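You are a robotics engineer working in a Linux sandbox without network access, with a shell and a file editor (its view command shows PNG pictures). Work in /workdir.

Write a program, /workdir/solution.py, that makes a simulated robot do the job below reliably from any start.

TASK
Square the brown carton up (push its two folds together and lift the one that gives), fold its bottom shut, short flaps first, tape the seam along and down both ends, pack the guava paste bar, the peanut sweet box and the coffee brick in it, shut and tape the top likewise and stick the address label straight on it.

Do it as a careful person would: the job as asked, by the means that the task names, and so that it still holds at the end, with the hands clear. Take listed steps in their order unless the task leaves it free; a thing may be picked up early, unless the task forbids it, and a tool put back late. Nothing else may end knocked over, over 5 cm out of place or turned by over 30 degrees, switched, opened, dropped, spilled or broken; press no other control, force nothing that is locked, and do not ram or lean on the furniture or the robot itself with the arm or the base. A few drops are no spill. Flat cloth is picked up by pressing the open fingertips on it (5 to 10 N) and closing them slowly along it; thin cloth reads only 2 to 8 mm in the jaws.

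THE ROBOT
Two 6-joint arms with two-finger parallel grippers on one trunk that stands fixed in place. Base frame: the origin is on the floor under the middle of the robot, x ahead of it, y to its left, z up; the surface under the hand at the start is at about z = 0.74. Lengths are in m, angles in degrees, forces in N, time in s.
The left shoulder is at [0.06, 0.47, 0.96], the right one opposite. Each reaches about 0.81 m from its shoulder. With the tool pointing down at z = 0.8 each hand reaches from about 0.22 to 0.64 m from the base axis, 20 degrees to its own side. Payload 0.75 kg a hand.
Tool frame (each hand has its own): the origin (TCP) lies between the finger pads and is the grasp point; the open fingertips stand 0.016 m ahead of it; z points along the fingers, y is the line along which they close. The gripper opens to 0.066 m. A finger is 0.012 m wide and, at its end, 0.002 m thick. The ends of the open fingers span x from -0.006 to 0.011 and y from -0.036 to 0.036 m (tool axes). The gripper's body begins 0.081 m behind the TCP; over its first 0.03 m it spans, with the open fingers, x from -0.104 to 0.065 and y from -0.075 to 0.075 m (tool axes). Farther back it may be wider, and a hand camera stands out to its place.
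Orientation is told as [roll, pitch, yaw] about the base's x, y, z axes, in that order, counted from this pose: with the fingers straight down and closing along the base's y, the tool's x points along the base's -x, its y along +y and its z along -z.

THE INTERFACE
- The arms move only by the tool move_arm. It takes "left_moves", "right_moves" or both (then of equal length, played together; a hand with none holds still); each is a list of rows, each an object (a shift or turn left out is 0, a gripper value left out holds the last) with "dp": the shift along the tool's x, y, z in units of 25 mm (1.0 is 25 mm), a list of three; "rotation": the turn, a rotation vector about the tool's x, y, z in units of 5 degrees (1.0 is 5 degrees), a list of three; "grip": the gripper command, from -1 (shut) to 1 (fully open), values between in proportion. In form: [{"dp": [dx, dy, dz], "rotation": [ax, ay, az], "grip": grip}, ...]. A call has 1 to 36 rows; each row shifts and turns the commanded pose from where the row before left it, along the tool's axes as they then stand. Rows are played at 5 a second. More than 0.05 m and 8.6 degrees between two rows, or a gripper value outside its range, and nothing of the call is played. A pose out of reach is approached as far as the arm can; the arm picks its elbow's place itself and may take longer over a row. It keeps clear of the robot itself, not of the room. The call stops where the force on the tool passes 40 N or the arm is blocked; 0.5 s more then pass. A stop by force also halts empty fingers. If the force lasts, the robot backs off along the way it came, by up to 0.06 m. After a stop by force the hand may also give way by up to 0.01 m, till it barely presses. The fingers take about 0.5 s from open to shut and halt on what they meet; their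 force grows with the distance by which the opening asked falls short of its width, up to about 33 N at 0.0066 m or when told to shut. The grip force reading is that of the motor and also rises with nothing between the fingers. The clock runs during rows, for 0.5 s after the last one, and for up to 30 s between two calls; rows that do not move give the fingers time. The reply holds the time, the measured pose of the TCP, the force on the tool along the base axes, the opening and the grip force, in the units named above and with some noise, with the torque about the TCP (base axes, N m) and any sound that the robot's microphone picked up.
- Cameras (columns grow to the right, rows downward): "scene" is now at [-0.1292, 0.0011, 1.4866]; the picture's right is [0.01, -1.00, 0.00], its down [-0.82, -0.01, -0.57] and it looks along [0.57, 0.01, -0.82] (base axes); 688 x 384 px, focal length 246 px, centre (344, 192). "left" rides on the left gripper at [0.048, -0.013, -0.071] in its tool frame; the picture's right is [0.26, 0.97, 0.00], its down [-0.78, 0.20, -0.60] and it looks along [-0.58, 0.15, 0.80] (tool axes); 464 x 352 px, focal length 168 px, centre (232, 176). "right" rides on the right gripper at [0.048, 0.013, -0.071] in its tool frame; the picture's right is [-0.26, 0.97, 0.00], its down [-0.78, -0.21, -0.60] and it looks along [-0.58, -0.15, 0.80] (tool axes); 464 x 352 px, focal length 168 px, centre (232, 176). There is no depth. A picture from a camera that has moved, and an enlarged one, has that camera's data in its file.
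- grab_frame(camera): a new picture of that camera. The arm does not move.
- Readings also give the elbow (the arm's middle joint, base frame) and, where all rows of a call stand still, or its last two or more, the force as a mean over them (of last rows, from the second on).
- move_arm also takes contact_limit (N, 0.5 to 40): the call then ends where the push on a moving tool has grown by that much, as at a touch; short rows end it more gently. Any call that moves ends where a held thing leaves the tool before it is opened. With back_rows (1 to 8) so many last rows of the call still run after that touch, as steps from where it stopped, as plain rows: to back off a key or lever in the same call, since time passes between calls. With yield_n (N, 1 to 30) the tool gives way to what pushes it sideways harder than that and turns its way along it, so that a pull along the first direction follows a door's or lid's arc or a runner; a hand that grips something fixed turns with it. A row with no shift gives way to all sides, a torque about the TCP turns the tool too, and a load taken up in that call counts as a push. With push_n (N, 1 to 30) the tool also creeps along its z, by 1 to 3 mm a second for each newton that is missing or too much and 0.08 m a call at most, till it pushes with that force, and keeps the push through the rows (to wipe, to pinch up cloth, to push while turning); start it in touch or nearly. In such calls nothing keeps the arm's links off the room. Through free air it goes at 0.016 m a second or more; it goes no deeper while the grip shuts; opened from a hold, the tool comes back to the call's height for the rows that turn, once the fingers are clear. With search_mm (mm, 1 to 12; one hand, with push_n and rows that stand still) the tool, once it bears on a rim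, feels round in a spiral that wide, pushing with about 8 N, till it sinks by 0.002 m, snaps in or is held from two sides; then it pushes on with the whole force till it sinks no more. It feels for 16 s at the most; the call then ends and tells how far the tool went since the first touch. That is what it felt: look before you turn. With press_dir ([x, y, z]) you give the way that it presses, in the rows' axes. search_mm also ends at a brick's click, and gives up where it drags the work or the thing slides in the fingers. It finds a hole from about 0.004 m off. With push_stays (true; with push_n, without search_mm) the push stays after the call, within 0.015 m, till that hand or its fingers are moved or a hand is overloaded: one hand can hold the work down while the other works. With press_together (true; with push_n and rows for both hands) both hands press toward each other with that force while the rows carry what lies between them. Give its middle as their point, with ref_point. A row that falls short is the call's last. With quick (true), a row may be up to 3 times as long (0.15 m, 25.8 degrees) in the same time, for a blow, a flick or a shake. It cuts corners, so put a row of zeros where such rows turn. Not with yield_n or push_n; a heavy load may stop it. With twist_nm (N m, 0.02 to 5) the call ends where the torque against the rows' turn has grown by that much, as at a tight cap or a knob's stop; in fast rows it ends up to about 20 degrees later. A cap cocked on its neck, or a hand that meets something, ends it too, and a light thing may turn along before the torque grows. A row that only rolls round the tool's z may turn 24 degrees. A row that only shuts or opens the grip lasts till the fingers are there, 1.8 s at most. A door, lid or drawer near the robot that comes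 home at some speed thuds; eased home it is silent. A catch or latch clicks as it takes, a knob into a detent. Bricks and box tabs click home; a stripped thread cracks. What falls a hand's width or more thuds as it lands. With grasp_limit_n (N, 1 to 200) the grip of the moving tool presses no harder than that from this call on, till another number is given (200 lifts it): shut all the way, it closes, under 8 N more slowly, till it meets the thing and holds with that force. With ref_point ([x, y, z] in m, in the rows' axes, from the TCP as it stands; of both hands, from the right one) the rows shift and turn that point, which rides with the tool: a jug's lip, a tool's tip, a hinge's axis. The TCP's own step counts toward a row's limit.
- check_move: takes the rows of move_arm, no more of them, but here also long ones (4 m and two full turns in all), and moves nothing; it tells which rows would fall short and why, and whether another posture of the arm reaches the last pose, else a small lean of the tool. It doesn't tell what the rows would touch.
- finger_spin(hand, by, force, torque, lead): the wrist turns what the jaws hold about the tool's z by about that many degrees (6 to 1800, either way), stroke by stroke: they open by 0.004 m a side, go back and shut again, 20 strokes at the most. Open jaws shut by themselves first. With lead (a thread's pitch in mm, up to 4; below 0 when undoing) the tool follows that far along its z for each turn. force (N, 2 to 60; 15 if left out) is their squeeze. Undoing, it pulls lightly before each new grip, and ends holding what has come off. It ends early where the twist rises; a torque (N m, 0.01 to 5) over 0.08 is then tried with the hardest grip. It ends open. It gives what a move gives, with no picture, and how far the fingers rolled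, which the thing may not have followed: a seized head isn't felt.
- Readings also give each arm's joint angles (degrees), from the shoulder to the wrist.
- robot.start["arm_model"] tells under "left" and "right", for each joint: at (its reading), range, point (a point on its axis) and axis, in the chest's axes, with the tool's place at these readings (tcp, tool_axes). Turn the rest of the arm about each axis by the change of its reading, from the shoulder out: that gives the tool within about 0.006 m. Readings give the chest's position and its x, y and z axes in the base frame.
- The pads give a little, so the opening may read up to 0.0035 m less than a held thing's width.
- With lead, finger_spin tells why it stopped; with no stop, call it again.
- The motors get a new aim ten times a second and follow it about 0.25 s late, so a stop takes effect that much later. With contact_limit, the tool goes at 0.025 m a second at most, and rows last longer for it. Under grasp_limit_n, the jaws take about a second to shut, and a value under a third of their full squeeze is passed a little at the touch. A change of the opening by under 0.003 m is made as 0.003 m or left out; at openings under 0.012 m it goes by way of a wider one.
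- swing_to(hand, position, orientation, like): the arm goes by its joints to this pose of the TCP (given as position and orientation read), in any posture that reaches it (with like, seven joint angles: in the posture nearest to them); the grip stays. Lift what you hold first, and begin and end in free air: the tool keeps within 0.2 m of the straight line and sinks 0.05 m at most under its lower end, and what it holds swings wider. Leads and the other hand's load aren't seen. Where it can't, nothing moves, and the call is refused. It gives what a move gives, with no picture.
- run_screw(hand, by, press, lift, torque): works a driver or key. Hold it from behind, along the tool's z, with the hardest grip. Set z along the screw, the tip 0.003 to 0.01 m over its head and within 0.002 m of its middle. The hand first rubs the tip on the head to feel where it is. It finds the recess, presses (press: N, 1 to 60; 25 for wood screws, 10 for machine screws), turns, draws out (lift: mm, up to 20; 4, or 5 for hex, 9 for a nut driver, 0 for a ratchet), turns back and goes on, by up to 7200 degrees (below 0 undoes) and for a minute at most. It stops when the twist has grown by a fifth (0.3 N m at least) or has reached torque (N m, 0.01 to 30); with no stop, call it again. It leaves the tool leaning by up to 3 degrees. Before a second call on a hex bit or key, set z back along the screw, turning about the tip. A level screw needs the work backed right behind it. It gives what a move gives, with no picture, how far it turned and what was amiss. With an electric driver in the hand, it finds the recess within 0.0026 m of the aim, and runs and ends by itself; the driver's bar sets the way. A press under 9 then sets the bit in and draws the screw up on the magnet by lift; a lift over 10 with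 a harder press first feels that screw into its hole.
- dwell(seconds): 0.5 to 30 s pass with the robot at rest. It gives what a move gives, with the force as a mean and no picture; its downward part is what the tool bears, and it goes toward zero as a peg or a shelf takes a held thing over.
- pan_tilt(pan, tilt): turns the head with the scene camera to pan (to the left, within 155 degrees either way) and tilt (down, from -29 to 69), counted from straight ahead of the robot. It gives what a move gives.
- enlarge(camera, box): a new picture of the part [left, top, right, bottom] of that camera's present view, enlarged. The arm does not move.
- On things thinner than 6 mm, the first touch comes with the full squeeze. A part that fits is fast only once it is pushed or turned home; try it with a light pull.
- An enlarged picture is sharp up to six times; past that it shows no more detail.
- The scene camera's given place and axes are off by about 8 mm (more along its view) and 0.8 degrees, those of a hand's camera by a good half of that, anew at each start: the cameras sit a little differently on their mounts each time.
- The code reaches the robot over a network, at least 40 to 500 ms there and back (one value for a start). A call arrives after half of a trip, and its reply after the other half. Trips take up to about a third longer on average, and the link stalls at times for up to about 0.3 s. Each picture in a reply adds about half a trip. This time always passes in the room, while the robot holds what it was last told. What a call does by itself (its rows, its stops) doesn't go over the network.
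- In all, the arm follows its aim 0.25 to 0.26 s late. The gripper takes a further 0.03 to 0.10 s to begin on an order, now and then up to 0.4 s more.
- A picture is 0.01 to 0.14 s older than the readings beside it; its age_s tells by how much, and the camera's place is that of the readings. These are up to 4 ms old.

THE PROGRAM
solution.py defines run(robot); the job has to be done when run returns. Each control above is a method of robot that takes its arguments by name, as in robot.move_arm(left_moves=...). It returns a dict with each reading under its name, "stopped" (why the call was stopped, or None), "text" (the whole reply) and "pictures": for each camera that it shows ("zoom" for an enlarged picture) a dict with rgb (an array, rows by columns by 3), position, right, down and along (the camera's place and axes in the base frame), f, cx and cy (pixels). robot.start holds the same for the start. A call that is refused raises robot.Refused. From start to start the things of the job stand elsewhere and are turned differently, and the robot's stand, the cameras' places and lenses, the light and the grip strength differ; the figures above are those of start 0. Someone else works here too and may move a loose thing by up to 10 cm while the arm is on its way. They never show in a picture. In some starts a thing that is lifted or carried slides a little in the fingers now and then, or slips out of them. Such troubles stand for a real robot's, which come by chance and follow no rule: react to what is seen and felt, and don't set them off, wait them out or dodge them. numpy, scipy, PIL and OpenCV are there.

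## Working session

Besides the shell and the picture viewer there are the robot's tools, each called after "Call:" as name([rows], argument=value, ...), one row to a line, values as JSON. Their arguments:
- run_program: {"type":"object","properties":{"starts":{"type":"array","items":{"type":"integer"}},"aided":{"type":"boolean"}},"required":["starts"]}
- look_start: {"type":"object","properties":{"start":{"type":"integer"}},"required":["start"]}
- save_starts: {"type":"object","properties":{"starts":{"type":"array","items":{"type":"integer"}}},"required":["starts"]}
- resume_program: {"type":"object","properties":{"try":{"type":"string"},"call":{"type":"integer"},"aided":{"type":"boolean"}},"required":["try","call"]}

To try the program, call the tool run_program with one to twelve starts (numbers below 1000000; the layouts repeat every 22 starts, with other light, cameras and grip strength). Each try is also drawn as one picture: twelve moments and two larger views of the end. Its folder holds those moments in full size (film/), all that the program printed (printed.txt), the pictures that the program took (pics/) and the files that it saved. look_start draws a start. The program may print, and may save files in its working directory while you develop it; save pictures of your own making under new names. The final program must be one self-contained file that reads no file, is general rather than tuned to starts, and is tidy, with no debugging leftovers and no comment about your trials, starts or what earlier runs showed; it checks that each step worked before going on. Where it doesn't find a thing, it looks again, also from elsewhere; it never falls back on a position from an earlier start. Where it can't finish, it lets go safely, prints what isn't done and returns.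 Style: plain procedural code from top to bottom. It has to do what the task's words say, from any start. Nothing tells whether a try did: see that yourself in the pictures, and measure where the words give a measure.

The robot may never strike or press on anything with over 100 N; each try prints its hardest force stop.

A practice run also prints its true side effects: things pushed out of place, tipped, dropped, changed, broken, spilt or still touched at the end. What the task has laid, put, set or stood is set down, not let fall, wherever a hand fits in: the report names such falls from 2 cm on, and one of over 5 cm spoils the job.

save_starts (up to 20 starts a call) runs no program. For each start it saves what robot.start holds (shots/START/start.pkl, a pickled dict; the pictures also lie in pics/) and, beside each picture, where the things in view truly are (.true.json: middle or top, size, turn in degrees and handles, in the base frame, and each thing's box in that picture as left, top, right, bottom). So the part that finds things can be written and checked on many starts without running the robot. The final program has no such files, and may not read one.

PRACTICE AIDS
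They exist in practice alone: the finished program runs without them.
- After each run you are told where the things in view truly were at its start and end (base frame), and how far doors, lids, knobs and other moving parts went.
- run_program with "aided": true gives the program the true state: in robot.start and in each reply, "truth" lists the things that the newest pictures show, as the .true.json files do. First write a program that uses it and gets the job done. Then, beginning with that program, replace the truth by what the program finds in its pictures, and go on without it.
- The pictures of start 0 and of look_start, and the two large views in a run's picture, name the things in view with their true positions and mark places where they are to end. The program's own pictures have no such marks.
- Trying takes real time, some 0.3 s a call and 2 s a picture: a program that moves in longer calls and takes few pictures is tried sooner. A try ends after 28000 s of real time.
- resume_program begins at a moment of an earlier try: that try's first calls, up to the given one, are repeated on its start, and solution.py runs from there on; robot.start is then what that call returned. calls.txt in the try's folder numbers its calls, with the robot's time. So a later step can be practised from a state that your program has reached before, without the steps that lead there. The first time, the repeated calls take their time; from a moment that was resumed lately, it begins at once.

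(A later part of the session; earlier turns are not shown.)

```bash
cd /workdir/dev && ls -la
```

```text
total 324
drwxr-xr-x 2 agent agent  4096 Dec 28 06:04 .
drwxr-xr-x 7 agent agent  4096 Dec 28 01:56 ..
-rw-r--r-- 1 agent agent 12203 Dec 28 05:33 core.py
-rw-r--r-- 1 agent agent  6291 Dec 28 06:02 dbg.py
-rw-r--r-- 1 agent agent  1710 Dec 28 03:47 dry.py
-rw-r--r-- 1 agent agent  1613 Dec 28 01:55 e1.py
-rw-r--r-- 1 agent agent   210 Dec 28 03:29 e10.py
-rw-r--r-- 1 agent agent  2201 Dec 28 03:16 e11.py
-rw-r--r-- 1 agent agent  1054 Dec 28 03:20 e12.py
-rw-r--r-- 1 agent agent   972 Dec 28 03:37 e13.py
-rw-r--r-- 1 agent agent   137 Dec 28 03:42 e14.py
-rw-r--r-- 1 agent agent   396 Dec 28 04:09 e15.py
-rw-r--r-- 1 agent agent  1312 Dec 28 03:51 e16.py
-rw-r--r-- 1 agent agent   246 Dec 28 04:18 e17.py
-rw-r--r-- 1 agent agent   171 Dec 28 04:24 e18.py
-rw-r--r-- 1 agent agent   577 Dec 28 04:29 e19.py
-rw-r--r-- 1 agent agent  1443 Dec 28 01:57 e2.py
-rw-r--r-- 1 agent agent  1172 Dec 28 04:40 e20.py
-rw-r--r-- 1 agent agent   695 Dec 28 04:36 e21.py
-rw-r--r-- 1 agent agent  1619 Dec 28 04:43 e22.py
-rw-r--r-- 1 agent agent  1923 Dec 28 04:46 e23.py
-rw-r--r-- 1 agent agent   809 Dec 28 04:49 e24.py
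-rw-r--r-- 1 agent agent   515 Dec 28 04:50 e25.py
-rw-r--r-- 1 agent agent   180 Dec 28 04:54 e26.py
-rw-r--r-- 1 agent agent   865 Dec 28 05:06 e27.py
-rw-r--r-- 1 agent agent   516 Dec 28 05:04 e28.py
-rw-r--r-- 1 agent agent   187 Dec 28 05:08 e29.py
-rw-r--r-- 1 agent agent  1504 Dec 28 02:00 e3.py
-rw-r--r-- 1 agent agent  1671 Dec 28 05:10 e30.py
-rw-r--r-- 1 agent agent   182 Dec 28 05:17 e31.py
-rw-r--r-- 1 agent agent   406 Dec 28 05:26 e32.py
-rw-r--r-- 1 agent agent   289 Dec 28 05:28 e33.py
-rw-r--r-- 1 agent agent   611 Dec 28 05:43 e34.py
-rw-r--r-- 1 agent agent   477 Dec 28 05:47 e35.py
-rw-r--r-- 1 agent agent   600 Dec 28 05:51 e36.py
-rw-r--r-- 1 agent agent  1185 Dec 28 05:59 e37.py
-rw-r--r-- 1 agent agent   890 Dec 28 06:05 e38.py
-rw-r--r-- 1 agent agent  1386 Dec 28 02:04 e4.py
-rw-r--r-- 1 agent agent  1287 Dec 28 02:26 e5.py
-rw-r--r-- 1 agent agent  1364 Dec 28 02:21 e6.py
-rw-r--r-- 1 agent agent  1319 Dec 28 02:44 e7.py
-rw-r--r-- 1 agent agent  2958 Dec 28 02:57 e8.py
-rw-r--r-- 1 agent agent  1678 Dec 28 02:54 e9.py
-rw-r--r-- 1 agent agent  1494 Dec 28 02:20 fit1.py
-rw-r--r-- 1 agent agent  1178 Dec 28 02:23 fit2.py
-rw-r--r-- 1 agent agent  1694 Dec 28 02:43 fit3.py
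-rw-r--r-- 1 agent agent  5536 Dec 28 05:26 flap.py
-rw-r--r-- 1 agent agent  5808 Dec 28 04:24 flap_pinch_old.py
-rw-r--r-- 1 agent agent  1851 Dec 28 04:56 flip.py
-rw-r--r-- 1 agent agent  1090 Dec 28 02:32 g1.py
-rw-r--r-- 1 agent agent   848 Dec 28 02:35 g2.py
-rw-r--r-- 1 agent agent  1063 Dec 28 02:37 g3.py
-rw-r--r-- 1 agent agent   778 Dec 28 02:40 g4.py
-rw-r--r-- 1 agent agent   810 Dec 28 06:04 g5.py
-rw-r--r-- 1 agent agent   651 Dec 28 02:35 gl.py
-rw-r--r-- 1 agent agent   821 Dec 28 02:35 k1.py
-rw-r--r-- 1 agent agent  1129 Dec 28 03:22 k2.py
-rw-r--r-- 1 agent agent   595 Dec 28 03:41 k3.py
-rw-r--r-- 1 agent agent   807 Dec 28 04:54 k4.py
-rwxr-xr-x 1 agent agent   343 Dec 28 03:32 last.sh
-rw-r--r-- 1 agent agent  1451 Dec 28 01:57 lib0.py
-rw-r--r-- 1 agent agent  7067 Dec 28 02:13 lib1.py
-rw-r--r-- 1 agent agent   719 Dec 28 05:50 look.py
-rw-r--r-- 1 agent agent   643 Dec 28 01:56 mont.py
-rw-r--r-- 1 agent agent  3333 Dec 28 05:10 pack.py
-rw-r--r-- 1 agent agent  1209 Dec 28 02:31 rect.py
-rw-r--r-- 1 agent agent  3422 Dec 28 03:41 sq.py
-rw-r--r-- 1 agent agent  4504 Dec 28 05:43 tape.py
-rw-r--r-- 1 agent agent   200 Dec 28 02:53 tr.py
-rw-r--r-- 1 agent agent  2300 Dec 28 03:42 turn.py
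```

```bash
cd /workdir/dev && cat core.py
```

```text
import re
import numpy as np
import cv2
from scipy.spatial.transform import Rotation as Rot

X, Y, Z = np.eye(3)
DOWN = np.diag([-1.0, 1.0, -1.0])
HANDS = ('left', 'right')
SIDE = {'left': 1, 'right': -1}
SHOULDER = {'left': np.array([0.06, 0.47, 0.96]), 'right': np.array([0.06, -0.47, 0.96])}
TABLE = 0.74
TIP = 0.0155
STIFFNESS = np.array([78.0, 750.0, 700.0, 33.0, 110.0, 8.0])
SENSE = {'left': np.array([-1, 1, 1, -1, 1, -1]), 'right': np.ones(6)}
S = {}


class Trouble(Exception):
    """A step could not be done."""


# ---------------------------------------------------------------- geometry

def V(*a):
    return np.array(a, float)


def unit(v):
    return np.asarray(v, float) / np.linalg.norm(v)


def rot(axis, deg):
    return cv2.Rodrigues(unit(axis) * np.radians(deg))[0]


def rotvec(R):
    return Rot.from_matrix(R).as_rotvec(degrees=True)


def wrap(a, period=360.0):
    return (a + period / 2) % period - period / 2


def heading(v):
    return np.degrees(np.arctan2(v[1], v[0]))


def along(deg):
    return V(np.cos(np.radians(deg)), np.sin(np.radians(deg)), 0)


def frame(z, y):
    """Tool axes with the fingers along z, closing as nearly as may be along y."""
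    z = unit(z)
    y = unit(y - z * (z @ y))
    return np.stack([np.cross(y, z), y, z], 1)


def aim(azimuth, tilt, roll=0.0):
    """Tool axes with the fingers tilted from straight down toward the azimuth."""
    return rot(Z, azimuth) @ rot(Y, -tilt) @ DOWN @ rot(Z, roll)


def tip(p, R):
    """The pose that puts the middle of the fingertips at p."""
    return p - TIP * R[:, 2], R


def between(a, b, t):
    return a[0] + (b[0] - a[0]) * t, a[1] @ Rot.from_rotvec(rotvec(a[1].T @ b[1]) * t, degrees=True).as_matrix()


def forward(h, q):
    """Pose of the TCP at the joint angles q."""
    R, p = rot(Z, q[0]) @ rot(Y, q[1]), SHOULDER[h]
    p = p + R @ V(0.06, 0, 0.3)
    R = R @ rot(Y, q[2])
    p = p + 0.3 * R[:, 2]
    R = R @ rot(Z, q[3]) @ rot(Y, q[4]) @ rot(Z, q[5])
    return p + 0.2 * R[:, 2], R


def joints(h, pose, near=np.zeros(6)):
    """Joint angles for a pose, with the wrist in the posture nearest to `near`."""
    p, R = pose
    w = p - 0.2 * R[:, 2] - SHOULDER[h]
    d = np.clip(np.linalg.norm(w), 0.05, 0.6055)
    lift = np.degrees(np.arctan2(np.hypot(w[0], w[1]), w[2]))
    upper = lift - np.degrees(np.arccos((0.0036 + d * d) / (0.61188 * d)))
    lower = lift + np.degrees(np.arccos((d * d - 0.0036) / (0.6 * d)))
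    M = (rot(Z, heading(w)) @ rot(Y, lower)).T @ R
    bend, a = np.degrees(np.arccos(np.clip(M[2, 2], -1, 1))), heading(M[:, 2])
    if abs(wrap(a - near[3])) > 90:
        a, bend = a + 180, -bend
    a = near[3] + wrap(a - near[3])
    roll = heading(((rot(Z, a) @ rot(Y, bend)).T @ M)[:, 0])
    return V(heading(w), upper - 11.31, lower - upper + 11.31, a, bend, near[5] + wrap(roll - near[5]))


def margin(h, pose, near=np.zeros(6)):
    """Degrees that the tightest joint has to spare at a pose."""
    q = joints(h, pose, near)
    return min(103 + SIDE[h] * q[0], 68 - q[1], q[2] - 24, 165 - q[2], 172 - abs(q[3]), 123 - q[4], q[4] + 100, 172 - abs(q[5]))


# ---------------------------------------------------------------- arms

def take(reply):
    if 'left_position' in reply:
        S['r'] = reply
    note(reply)
    return reply


def now(h):
    r = S['r']
    return V(*r[h + '_position']), Rot.from_euler('xyz', r[h + '_orientation'], degrees=True).as_matrix() @ DOWN


def force(h):
    return V(*S['r'][h + '_force'])


def width(h):
    return S['r'][h + '_gripper_width']


def read_joints(h):
    q = np.delete(S['r'][h + '_joint angles'], 2) * SENSE[h]
    return joints(h, now(h), q)


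def torques(h, q, push, point=TIP * Z):
    """Joint torques with which a point that rides with the tool pushes with the given force."""
    R, p, axes, points = np.eye(3), SHOULDER[h], [], []
    for axis, angle, link in zip((Z, Y, Y, Z, Y, Z), q, (0 * Z, V(0.06, 0, 0.3), 0.3 * Z, 0 * Z, 0.2 * Z, point)):
        axes.append(R @ axis)
        points.append(p)
        R = R @ rot(axis, angle)
        p = p + R @ link
    return np.cross(axes, p - np.array(points)) @ push


def give(h, d):
    """How far the fingertips yield along d for each newton."""
    return np.sum(torques(h, S['q'][h], d) ** 2 / STIFFNESS)


def lead(h, q):
    """What the command has to lie beyond the joint angles q, for sag, friction and the push asked."""
    upper, hand = 0.306 * np.sin(np.radians(q[1] + 11.3)), 0.7 * torques(h, q, -Z)
    hand[1] = 0.15 * forward(h, q)[1][:, 2] @ along(q[0])
    drag = V(0.15, 0.52 + 1.6 * max(upper, 0), 0.52, 0.22, 0.27, 0.25)
    sag = V(0, -0.45 - 3.3 * upper - 1.9 * hand[1], -0.4, -1.6 * hand[3], -0.15 * np.cos(np.radians(q[3])) - 1.6 * hand[4], 0)
    effort = torques(h, q, S['push'][h], S['point'][h]) + torques(h, q, *S['load'][h])
    return drag * S['slip'][h] + sag + S['bias'][h] + np.degrees(effort / STIFFNESS)


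def bear(h, weight=0.0, middle=0 * Z, point=TIP * Z):
    """Note what the hand carries, and with which point of that it will push; both in the tool's axes."""
    S['load'][h], S['point'][h] = (weight * Z, middle), point


def adopt(h):
    """Take the place where the hand is for the place where it should be."""
    S['goal'][h], S['q'][h] = now(h), read_joints(h)


def settle(h, push):
    """Start afresh from the readings, knowing only with what force the hand pushes."""
    adopt(h)
    S['push'][h] = push
    S['cmd'][h] = forward(h, S['q'][h] + lead(h, S['q'][h]))[0], S['cmd'][h][1]


def begin(robot):
    S.update(robot=robot, goal={}, q={}, cmd={}, slip={}, bias={}, push={}, point={}, load={}, drifted=set(HANDS))
    take(robot.start)
    for h in HANDS:
        S['slip'][h], S['bias'][h], S['push'][h] = np.zeros(6), np.zeros(6), np.zeros(3)
        bear(h)
        adopt(h)
        S['cmd'][h] = forward(h, S['q'][h] + lead(h, S['q'][h]))


def commands(paths, push):
    """For each row, the pose to send to each hand, so that it passes its path with the push asked."""
    count = len(next(iter(paths.values())))
    steps = {h: (f - S['push'][h]) / count for h, f in push.items()}
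    sent = [{h: S['cmd'][h] for h in paths}]
    for k in range(count):
        row, last = {}, sent[-1]
        for h, path in paths.items():
            q = joints(h, path[k], S['q'][h])
            check_reach(h, path[k], q)
            S['push'][h] = S['push'][h] + steps.get(h, 0)
            S['slip'][h] = np.clip(S['slip'][h] + (q - S['q'][h]) / 0.2, -1, 1)
            S['q'][h], S['goal'][h], row[h] = q, path[k], forward(h, q + lead(h, q))
        n = 1 + int(max(max(np.linalg.norm(row[h][0] - last[h][0]) / 0.048,
                            np.linalg.norm(rotvec(last[h][1].T @ row[h][1])) / 8.4) for h in paths))
        sent += [{h: between(last[h], row[h], (i + 1) / n) for h in paths} for i in range(n)]
    return sent


def play(paths, grips, push=None, **options):
    """Play poses at five a second, easing over to the push asked. Returns why it was cut short, or None."""
    everything = commands(paths, push or {})
    for first in range(0, len(everything) - 1, 36):
        sent, rows = everything[first:first + 37], {}
        for h in paths:
            rows[h + '_moves'] = [{'dp': (a[h][1].T @ (b[h][0] - a[h][0]) / 0.025).tolist(),
                                   'rotation': (rotvec(a[h][1].T @ b[h][1]) / 5).tolist(),
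                                   **({'grip': float(grips[h])} if h in grips else {})} for a, b in zip(sent, sent[1:])]
        reply = take(S['robot'].move_arm(**rows, **options))
        S['cmd'].update(sent[-1])
        why = reply['stopped'] or next((key for key in reply if 'out of reach' in key), None)
        if why or 'push_n' in options:
            S['drifted'] |= set(paths)
        if why:
            said(why)
            row = re.search(r'row (\d+)', why)
            for h in paths:
                adopt(h)
                S['push'][h] = np.zeros(3)
                if not reply['stopped']:
                    S['cmd'][h] = forward(h, S['q'][h] + lead(h, S['q'][h]))
                elif row and "row's line" in why:
                    k = min(int(row.group(1)), len(sent) - 1)
                    (a, _), (b, R) = sent[k - 1][h], sent[k][h]
                    S['cmd'][h] = a + (b - a) * ((now(h)[0] - a) @ (b - a)) / ((b - a) @ (b - a) + 1e-9), R
                else:
                    S['cmd'][h] = now(h)
            return why
    return None


def move(left=None, right=None, speed=0.18, turn=35, grips=None, hold=0, **options):
    """Move one or both hands in straight lines through a pose or a list of poses."""
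    ways = {h: w if isinstance(w, list) else [w] for h, w in zip(HANDS, (left, right)) if w is not None}
    paths, last = {h: [] for h in ways}, dict(S['goal'])
    for k in range(max(len(w) for w in ways.values())):
        goal = {h: w[min(k, len(w) - 1)] for h, w in ways.items()}
        n = max(max(np.linalg.norm(goal[h][0] - last[h][0]) / speed,
                    np.linalg.norm(rotvec(last[h][1].T @ goal[h][1])) / turn) for h in ways)
        n = max(1, int(np.ceil(5 * n - 1e-6)))
        for h in ways:
            paths[h] += [between(last[h], goal[h], (i + 1) / n) for i in range(n)]
        last.update(goal)
    return play({h: paths[h] + [last[h]] * hold for h in ways}, grips or {}, **options)


def swing(h, pose, near=np.zeros(6)):
    """Go to a pose by the joints, into the wrist posture nearest to `near`."""
    q = joints(h, pose, near)
    S['slip'][h], S['bias'][h], S['push'][h] = np.clip((q - S['q'][h]) / 0.2, -1, 1), np.zeros(6), np.zeros(3)
    p, R = forward(h, q + lead(h, q))
    reply = take(S['robot'].swing_to(hand=h, position=p.tolist(), like=np.insert(q * SENSE[h], 2, 0).tolist(),
                                     orientation=Rot.from_matrix(R @ DOWN).as_euler('xyz', degrees=True).tolist()))
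    S['goal'][h], S['q'][h], S['cmd'][h] = pose, q, (p, R)
    S['drifted'].discard(h)
    if reply['stopped']:
        raise Trouble('the %s arm met something' % h)


def go(h, way, grip=None, push=None, **options):
    return move(**{h: way}, grips=None if grip is None else {h: grip}, push=None if push is None else {h: push}, **options)


def shift(h, d, **options):
    return go(h, (S['goal'][h][0] + d, S['goal'][h][1]), **options)


def grip(h, value, **options):
    return play({h: [S['goal'][h]]}, {h: value}, **options)


def touch(h, d, limit=9):
    """Move on along d until something is felt. Returns whether it was."""
    return shift(h, d, speed=0.02, contact_limit=limit) is not None


def learn(*hands):
    """In free air: learn by how much the joints miss their aim, and allow for it from now on."""
    for h in hands:
        p, R = now(h)
        if h in S['drifted']:
            S['drifted'].discard(h)
            S['cmd'][h], p = (S['cmd'][h][0] - lag(h), S['cmd'][h][1]), S['goal'][h][0]
        miss = S['q'][h] - joints(h, (p, R), S['q'][h])
        if abs(S['q'][h][4]) < 15:
            miss[5], miss[3] = miss[5] + miss[3], 0
        S['bias'][h] = np.clip(S['bias'][h] + miss, -5, 5)


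def arrive(*hands, within=0.003):
    """In free air: make good what the hands still miss of their aim."""
    for _ in range(3):
        if max(np.linalg.norm(lag(h)) for h in hands) < within:
            return
        learn(*hands)
        move(**{h: S['goal'][h] for h in hands}, hold=1)


def lag(h):
    """From where the hand is to where it should be."""
    return S['goal'][h][0] - now(h)[0]


# ---------------------------------------------------------------- cameras

def project(P, p):
    d = np.asarray(p, float) - P['position']
    z = d @ P['along']
    return np.stack([P['cx'] + P['f'] * (d @ P['right']) / z, P['cy'] + P['f'] * (d @ P['down']) / z], -1)


def picture(camera):
    return take(S['robot'].grab_frame(camera=camera))['pictures'][camera]


def zoom(camera, P, p, times):
    """An enlarged picture round the point p; P is the camera's whole view."""
    size = V(*P['rgb'].shape[1::-1])
    half = size / times / 2
    c = np.clip(project(P, p), half, size - half)
    return take(S['robot'].enlarge(camera=camera, box=[*map(float, c - half), *map(float, c + half)]))['pictures']['zoom']
```

```bash
cd /workdir/dev && cat dbg.py tape.py look.py e38.py
```

```text
import json
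np.set_printoptions(precision=4, suppress=True, linewidth=200)
T = {}
HEARD=[]
def heard():
    h=','.join(HEARD); HEARD.clear(); return h and 'HEARD '+h
def note(r):
    if r.get('heard'): HEARD.append(r['heard'])
    for t in r.get('truth', []): T[t['name'].replace('brown carton ', '')] = dict(t, at=S['r']['clock'])
DRY=False
def expect(f):
    if not f(): raise SystemExit('expect')
def said(why):
    if 'reach' in why: print([(k,v) for k,v in S['r'].items() if 'reach' in k]); raise SystemExit('reach')
    S['stops'] = S.get('stops', 0) + ('40 N' in why or 'reach' in why or 'blocked' in why or 'passed its' in why)
    if S['stops'] > 3: raise SystemExit('too many stops')
    if 'touch' not in why and 'grown' not in why and 'changed' not in why: print('  stop:', re.sub(r'stopped in |the force on the tool |; the commanded.*| by as much as was asked|\(the readings.*?\)', '', why))
def check_reach(h, pose, q):
    if margin(h, pose, q) < -3 and S.get('warned') != S['r']['clock']: print('  !reach', h, pose[0], q.round()); S['warned'] = S['r']['clock']
def snap(name, p=(0.42, 0.03, 0.85), k=3, cam='scene'):
    if cam == 'scene' and 'P' not in S: S['P'] = picture(cam)
    P = picture(cam) if k == 1 else zoom(cam, S['P'] if cam == 'scene' else picture(cam), p, k)
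    keep(name, P); return P
def plain(v):
    if isinstance(v, dict): return {k: plain(x) for k, x in v.items()}
    if isinstance(v, (list, tuple)): return [plain(x) for x in v]
    return v.tolist() if isinstance(v, (np.ndarray, np.generic)) else v
def keep(name, P, **extra):
    S['n'] = S.get('n', 0) + 1
    cv2.imwrite('s%02d_%s.png' % (S['n'], name), P['rgb'][..., ::-1])
    json.dump(plain({k: v for k, v in P.items() if k != 'rgb'} | {'truth': T, 'extra': extra, 'r': {k: v for k, v in S['r'].items() if k.startswith(('left', 'right', 'clock'))}}), open('s%02d_%s.json' % (S['n'], name), 'w'))
def sh(tag, *hs, a=False):
    t = ' '.join('|%s %s lag %s F%s' % (h[0], ' '.join('%.0f' % (1000*x) for x in now(h)[0]), ','.join('%.0f' % (1000*x) for x in lag(h)), ','.join('%.0f' % x for x in force(h))) + (' w%.1f' % (1000*width(h)) if 0.001 < width(h) < 0.064 else '') for h in hs)
    print('%s %.0fs %s %s %s' % (tag, S['r']['clock'], t, angles() if a else '', heard()))
def angles():
    if not T: return ''
    return ' '.join('%s=%.0f' % (''.join(w[0] for w in k.split()), t['now']) for k, t in sorted(T.items(), key=lambda kv: kv[0].split()[::-1]) if 'now' in t and t['at'] == S['r']['clock'] and abs(t['now']) > 2.5 and abs(t['now']-90) > 1.1 and k not in ('back wall','right wall')) + ''.join(' %s%s %s' % (k[:2], [round(1000*x) for x in T[k].get('top', T[k].get('centre'))], T[k].get('yaw','')) for k in ([k for k in ('inside','brown carton','back wall') if k in T and T[k]['at'] == S['r']['clock']][:1]))
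def lowest(h):
    p, R = now(h); w = width(h) / 2 + 0.002
    return min((p + R @ V(x, y, TIP))[2] for x in (-0.006, 0.006) for y in (-w, w))
LOG = []
def rec(tag=''):
    LOG.append(plain({'tag': tag, **{h: {'qc': joints(h, S['cmd'][h], S['q'][h]), 'qg': S['q'][h], 'qm': joints(h, now(h), S['q'][h]), 'w': S['r'][h + '_force'] + S['r'][h + '_moment']} for h in HANDS}}))
    json.dump(LOG, open('log.json', 'w'))
def carton_truth():
    u = along(T['inside']['yaw'] + 90)
    return V(*T['inside']['top'][:2], 0.74) + 0.045 * u, u, np.cross(Z, u)
def run(robot):
    import traceback
    begin(robot)
    try: main(robot)
    except BaseException as e:
        print('ABORT', repr(e), [ (f.name,f.lineno) for f in traceback.extract_tb(e.__traceback__)][1:])
def box_truth(default):
    if DRY: return default
    picture('scene'); t=T['brown carton'] if T['brown carton']['at']==S['r']['clock'] else None
    ts=[T[k] for k in ('left wall','right wall','back wall') if k in T and T[k]['at']==S['r']['clock']]
    if t is None:
        a=[T[k] for k in ('left wall','right wall')]; m=(V(*a[0]['centre'])+V(*a[1]['centre']))/2; return V(m[0],m[1],TABLE), wrap(heading(V(*a[0]['centre'])-m)-90,180)
    yaw=wrap(t['yaw']+90-45,180)+45; c=V(*t['centre']); n=along(yaw)*np.sign((V(*ts[0]['centre'])-c)@along(yaw))
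    return V(*(c+0.0867*n)[:2],TABLE), yaw
def gun_truth():
    if DRY: return (V(0.495,-0.309,0.769),rot(Z,-5))
    for cam in ('scene','right','left'):
        picture(cam); t=T.get('red tape gun')
        if t and t['at']==S['r']['clock']: break
    else: print('  gun unseen')
    c=V(*t['centre'])
    if t['tilt']<2: return c, rot(Z,t['yaw'])
    from scipy.optimize import least_squares
    G0=now('right')[1]@S['gun'][1]
    def res(v):
        G=Rot.from_rotvec(v).as_matrix()@G0
        return np.r_[(G@V(-0.0954,-0.0173,0)-(V(*t['handles'][0])-c))/0.001,(np.degrees(np.arccos(G[2,2]))-t['tilt'])/0.5,wrap(heading(G[:,0])-t['yaw'])*np.hypot(*G[:2,0])/0.5]
    return c, Rot.from_rotvec(least_squares(res,np.zeros(3)).x).as_matrix()@G0
def gun_fix():
    if DRY: return
    c,G=gun_truth(); p,R=now('right'); old=S['gun']
    S['gun']=(R.T@(c+G@ROLLER-p),R.T@G); bear('right',4.5,S['load']['right'][1],S['gun'][0]); print('  gunfix',(1000*(S['gun'][0]-old[0])).round(),rotvec(old[1].T@S['gun'][1]).round())
def gs(tag,m,yaw):
    if DRY: return
    c,G=gun_truth(); B=np.stack([along(yaw+90),along(yaw),Z],1); p,R=now('right'); g=S['goal']['right']
    f=lambda v:','.join('%.0f'%x for x in v)
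    r=c+G@ROLLER; k=p+R@S['gun'][0]; w=g[0]+g[1]@S['gun'][0]
    print('%s %.0fs at %s lag %s unseen %s psi%.0f axis %s slip %s F %s w%.1f %s'%(tag,S['r']['clock'],f(1000*(r-m)@B),f(1000*(w-k)@B),f(1000*(r-k)@B),np.degrees(np.arctan2(-G[:,0]@B[:,0],-G[2,0])),f(np.degrees(V(G[:,2]@B[:,0],G[2,2]))),f(rotvec(S['gun'][1].T@R.T@G)),f(force('right')@B),1000*width('right'),heard()))
    LOG.append(plain(dict(tag=tag,c=c,G=G,p=p,R=R,goal=g,cmd=S['cmd']['right'],q=read_joints('right'),qg=S['q']['right'],gun=S['gun'],push=S['push']['right'],slip=S['slip']['right'],bias=S['bias']['right'],F=force('right'),M=S['r']['right_moment']))); json.dump(LOG,open('log.json','w'))
def item(tag):
    if DRY: return
    picture('left'); m,y=box_truth(None); g=T[S['item']]; sh(tag,'left',a=False); print('     box',(1000*m[:2]).round(),y,'item',((V(*g['centre'])-m)@rot(Z,y)*1000).round(),round(wrap(g['yaw']-y,180)),'tilt',g['tilt'],angles().split(' br')[0].split(' in')[0])

# ---------------------------------------------------------------- taping

ROLLER, HANDLE = V(0.1415, -0.0505, 0), V(-0.047, -0.018, -0.006)


def gun_hold(slant):
    """The tool's axes in the gun's, with the fingers at that slant to the handle."""
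    return rot(Y, -slant) @ DOWN @ rot(Z, 180)


def gun_pose(roller, yaw, lean):
    """The hand's pose that stands the gun on its roller there, with the handle leaning ahead along the seam."""
    x = rot(along(yaw), -lean) @ -Z
    R = np.stack([x, np.cross(-along(yaw), x), -along(yaw)], 1) @ S['gun'][1].T
    return roller - R @ S['gun'][0], R


def take_gun(centre, G):
    p, R = centre + G @ HANDLE, G @ gun_hold(20)
    swing('right', (p + 0.14 * Z, R), V(0, 0, 0, 0, 0, -130))
    go('right', (p + 0.04 * Z, R), grip=0.5)
    learn('right')
    go('right', (p, R), speed=0.06)
    grip('right', -1, grasp_limit_n=200); sh('shut','right')
    S['gun'] = gun_hold(47).T @ (ROLLER - HANDLE), gun_hold(47).T
    bear('right', 4.5, gun_hold(47).T @ (V(0.02, 0, 0) - HANDLE), S['gun'][0])
    go('right', (p + 0.17 * Z, R), speed=0.08)


def hold_seam(m, yaw, rim):
    def fingers(z):
        return poke(m + 0.07 * along(yaw + 90) + (rim + z) * Z, yaw - 90, 48)
    swing('left', fingers(0.14), V(0, 0, 0, -90, 0, 90))
    go('left', fingers(0.075), grip=1)
    arrive('left')
    go('left', fingers(0.018), speed=0.05, push=-12 * Z); sh('seam','left',a=True)
    go('left', fingers(0.008), speed=0.02, grip=0.3, push=-16 * Z); sh('seam','left',a=True)
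    press('left', 20); sh('held','left',a=True)


def roller():
    p, R = now('right')
    return p + R @ S['gun'][0]


def lay_gun(centre, G):
    def lying(z):
        R = G @ S['gun'][1].T
        return centre + G @ ROLLER + z * Z - R @ S['gun'][0], R
    go('right', [lying(0.2), lying(0.06)], speed=0.15)
    learn('right'); gun_fix()
    go('right', lying(0.02), speed=0.05)
    go('right', lying(-0.004), speed=0.02, push=-2 * Z)
    bear('right')
    grip('right', 0.6)
    go('right', back(S['goal']['right'], 0.03), push=0 * Z, speed=0.05)
    shift('right', 0.12 * Z)


def tape(m, yaw, rim):
    n, t, end = along(yaw), along(yaw + 90), 0.1355
    def at(e, z, lean):
        return gun_pose(m + e * t + (rim + 0.002 + z) * Z, yaw, lean)
    def roll(tag, way, push, speed=0.025, **options):
        go('right', [at(*w) for w in way], speed=speed, push=push, **options); gs(tag,m,yaw)
    def anchor(z):
        return poke(m + 0.058 * n - 0.02 * t + (rim + z) * Z, -100, 50)
    go('right', at(-0.18, 0.02, 10), speed=0.12, turn=25)
    learn('right'); gun_fix()
    hold_seam(m, yaw, rim)
    m,yaw=box_truth((m,yaw)); n,t=along(yaw),along(yaw+90); expect(lambda: all(v['now']>87 for k,v in T.items() if k.endswith('flap') and v['at']==S['r']['clock'] and v['centre'][2]>TABLE+rim-0.02))
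    go('right', at(-0.155, -0.06, 3), speed=0.05)
    arrive('right'); gun_fix(); gs('ready',m,yaw)
    roll('wall', [(-end + 0.01, -0.053, 3)], 5 * t + 2 * Z, hold=2)
    roll('up', [(-end + 0.012, -0.04, 3)], 6 * t + 2 * Z)
    roll('up', [(-end + 0.012, -0.025, 3)], 6 * t + 2 * Z)
    roll('up', [(-end + 0.012, -0.008, 3)], 6 * t + 2 * Z)
    roll('round', [(-end + 0.002, 0.01, 5), (-end + 0.008, 0.022, 7), (-0.115, 0.02, 10)], 0 * t)
    roll('on', [(-0.115, 0.008, 10)], 1 * t - 8 * Z, hold=2)
    roll('top', [(-0.06, 0.008, 15), (-0.02, 0.008, 15)], 2 * t - 8 * Z, 0.04)
    expect(lambda: (roller()-m)@t>-0.06)
    p, R = S['goal']['left']
    go('left', [(p + 0.05 * Z, R), (p + V(0, 0.16, 0.08), R)], push=0 * Z)
    swing('left', back(anchor(0.05), 0.08))
    roll('mid', [(0.07, 0.008, 15)], 2 * t - 8 * Z, 0.04)
    go('left', anchor(0.03), grip=0.4)
    learn('left')
    go('left', anchor(0.004), speed=0.04, push=-10 * Z)
    press('left', 20); sh('anchor','left',a=True)
    roll('end', [(0.108, 0.008, 15)], 2 * t - 7 * Z, 0.03)
    roll('lift', [(0.115, 0.02, 15)], 0 * t, 0.03)
    roll('round', [(0.148, 0.016, 40), (0.152, 0.005, 52), (0.15, -0.012, 52)], 0 * t, 0.04)
    roll('press', [(end - 0.008, -0.012, 52)], -6 * t, hold=2)
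    roll('down', [(end - 0.01, -0.048, 52)], -6 * t - 2 * Z)
    for lean in (44, 38, 32, 26):
        roll('lean%d'%lean, [(end - 0.01, -0.048, lean)], -6 * t, turn=12)
    snap('cut',m+rim*Z+0.05*t,3)
    roll('off', [(end + 0.012, -0.045, 45), (end + 0.015, 0.0, 52), (0.13, 0.035, 55)], 0 * t, 0.05)
    roll('away', [(0.0, 0.035, 55), (-0.12, 0.035, 30)], 0 * t, 0.1)
    go('left', back(S['goal']['left'], 0.12), push=0 * Z)
def look_from(h, eye, target, az, name, near=np.zeros(6), k=1, up=0):
    """hand camera at eye looking at target (target `up` degrees above the picture's middle)"""
    z=unit(target-eye); best=None
    a=V(-0.58,0.15*SIDE[h],0.80); r=V(0.26*SIDE[h],0.97,0); a=rot(r,up)@a
    if a[0]<-0.58: a=rot(r,-2*up)@a
    for roll in range(-180,180,15):
        C=frame(z,np.cross(z,rot(z,roll)@np.cross(Z,z)))  # any frame with z
        M=frame(a,r); R=C@M.T; p=eye-R@V(0.048,-0.013*SIDE[h],-0.071)
        s=min(margin(h,(p,R),near),25)+100*min((p+R@V(0,0,0.02))[2]-0.80,0.1)
        if best is None or s>best[0]: best=(s,(p,R))
    print(name,round(best[0]),best[1][0]); swing(h,best[1],near)
    snap(name,target,k,cam=h)
def main(robot):
    m,yaw=V(0.41,-0.045,0.74),61; t,n=along(yaw+90),along(yaw); end=0.1355
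    take(robot.pan_tilt(pan=0,tilt=48))
    swing('left',poke(V(0.35,0.35,1.0),0,10))
    c,G=gun_truth(); take_gun(c,G)
    def at(e, z, lean):
        return gun_pose(m + e * t + z * Z, yaw, lean)
    go('right',at(-0.18,0.19,10),speed=0.12,turn=25); learn('right'); gun_fix()
    import io,contextlib
    for rim in (0.189,0.1045):
      for k,w in enumerate([(-0.155,-0.055,3),(-0.14,0.0,3),(-0.06,0.012,15),(0.1,0.012,15),(0.125,0.012,35),(0.14,0.0,52),(0.14,-0.04,52),(0.14,-0.04,35)]):
        go('right',at(w[0],w[1]+rim,w[2]),speed=0.07)
        with contextlib.redirect_stdout(io.StringIO() if (k not in (0,3,6)) else __import__('sys').stdout): gs('%d'%k,m,yaw)
        if k in (0,3,5): snap('s%d'%k,m+w[0]*t+(rim+0.05)*Z,4); snap('h%d'%k,k=1,cam='right')
      go('right',at(0,0.16,20))
```

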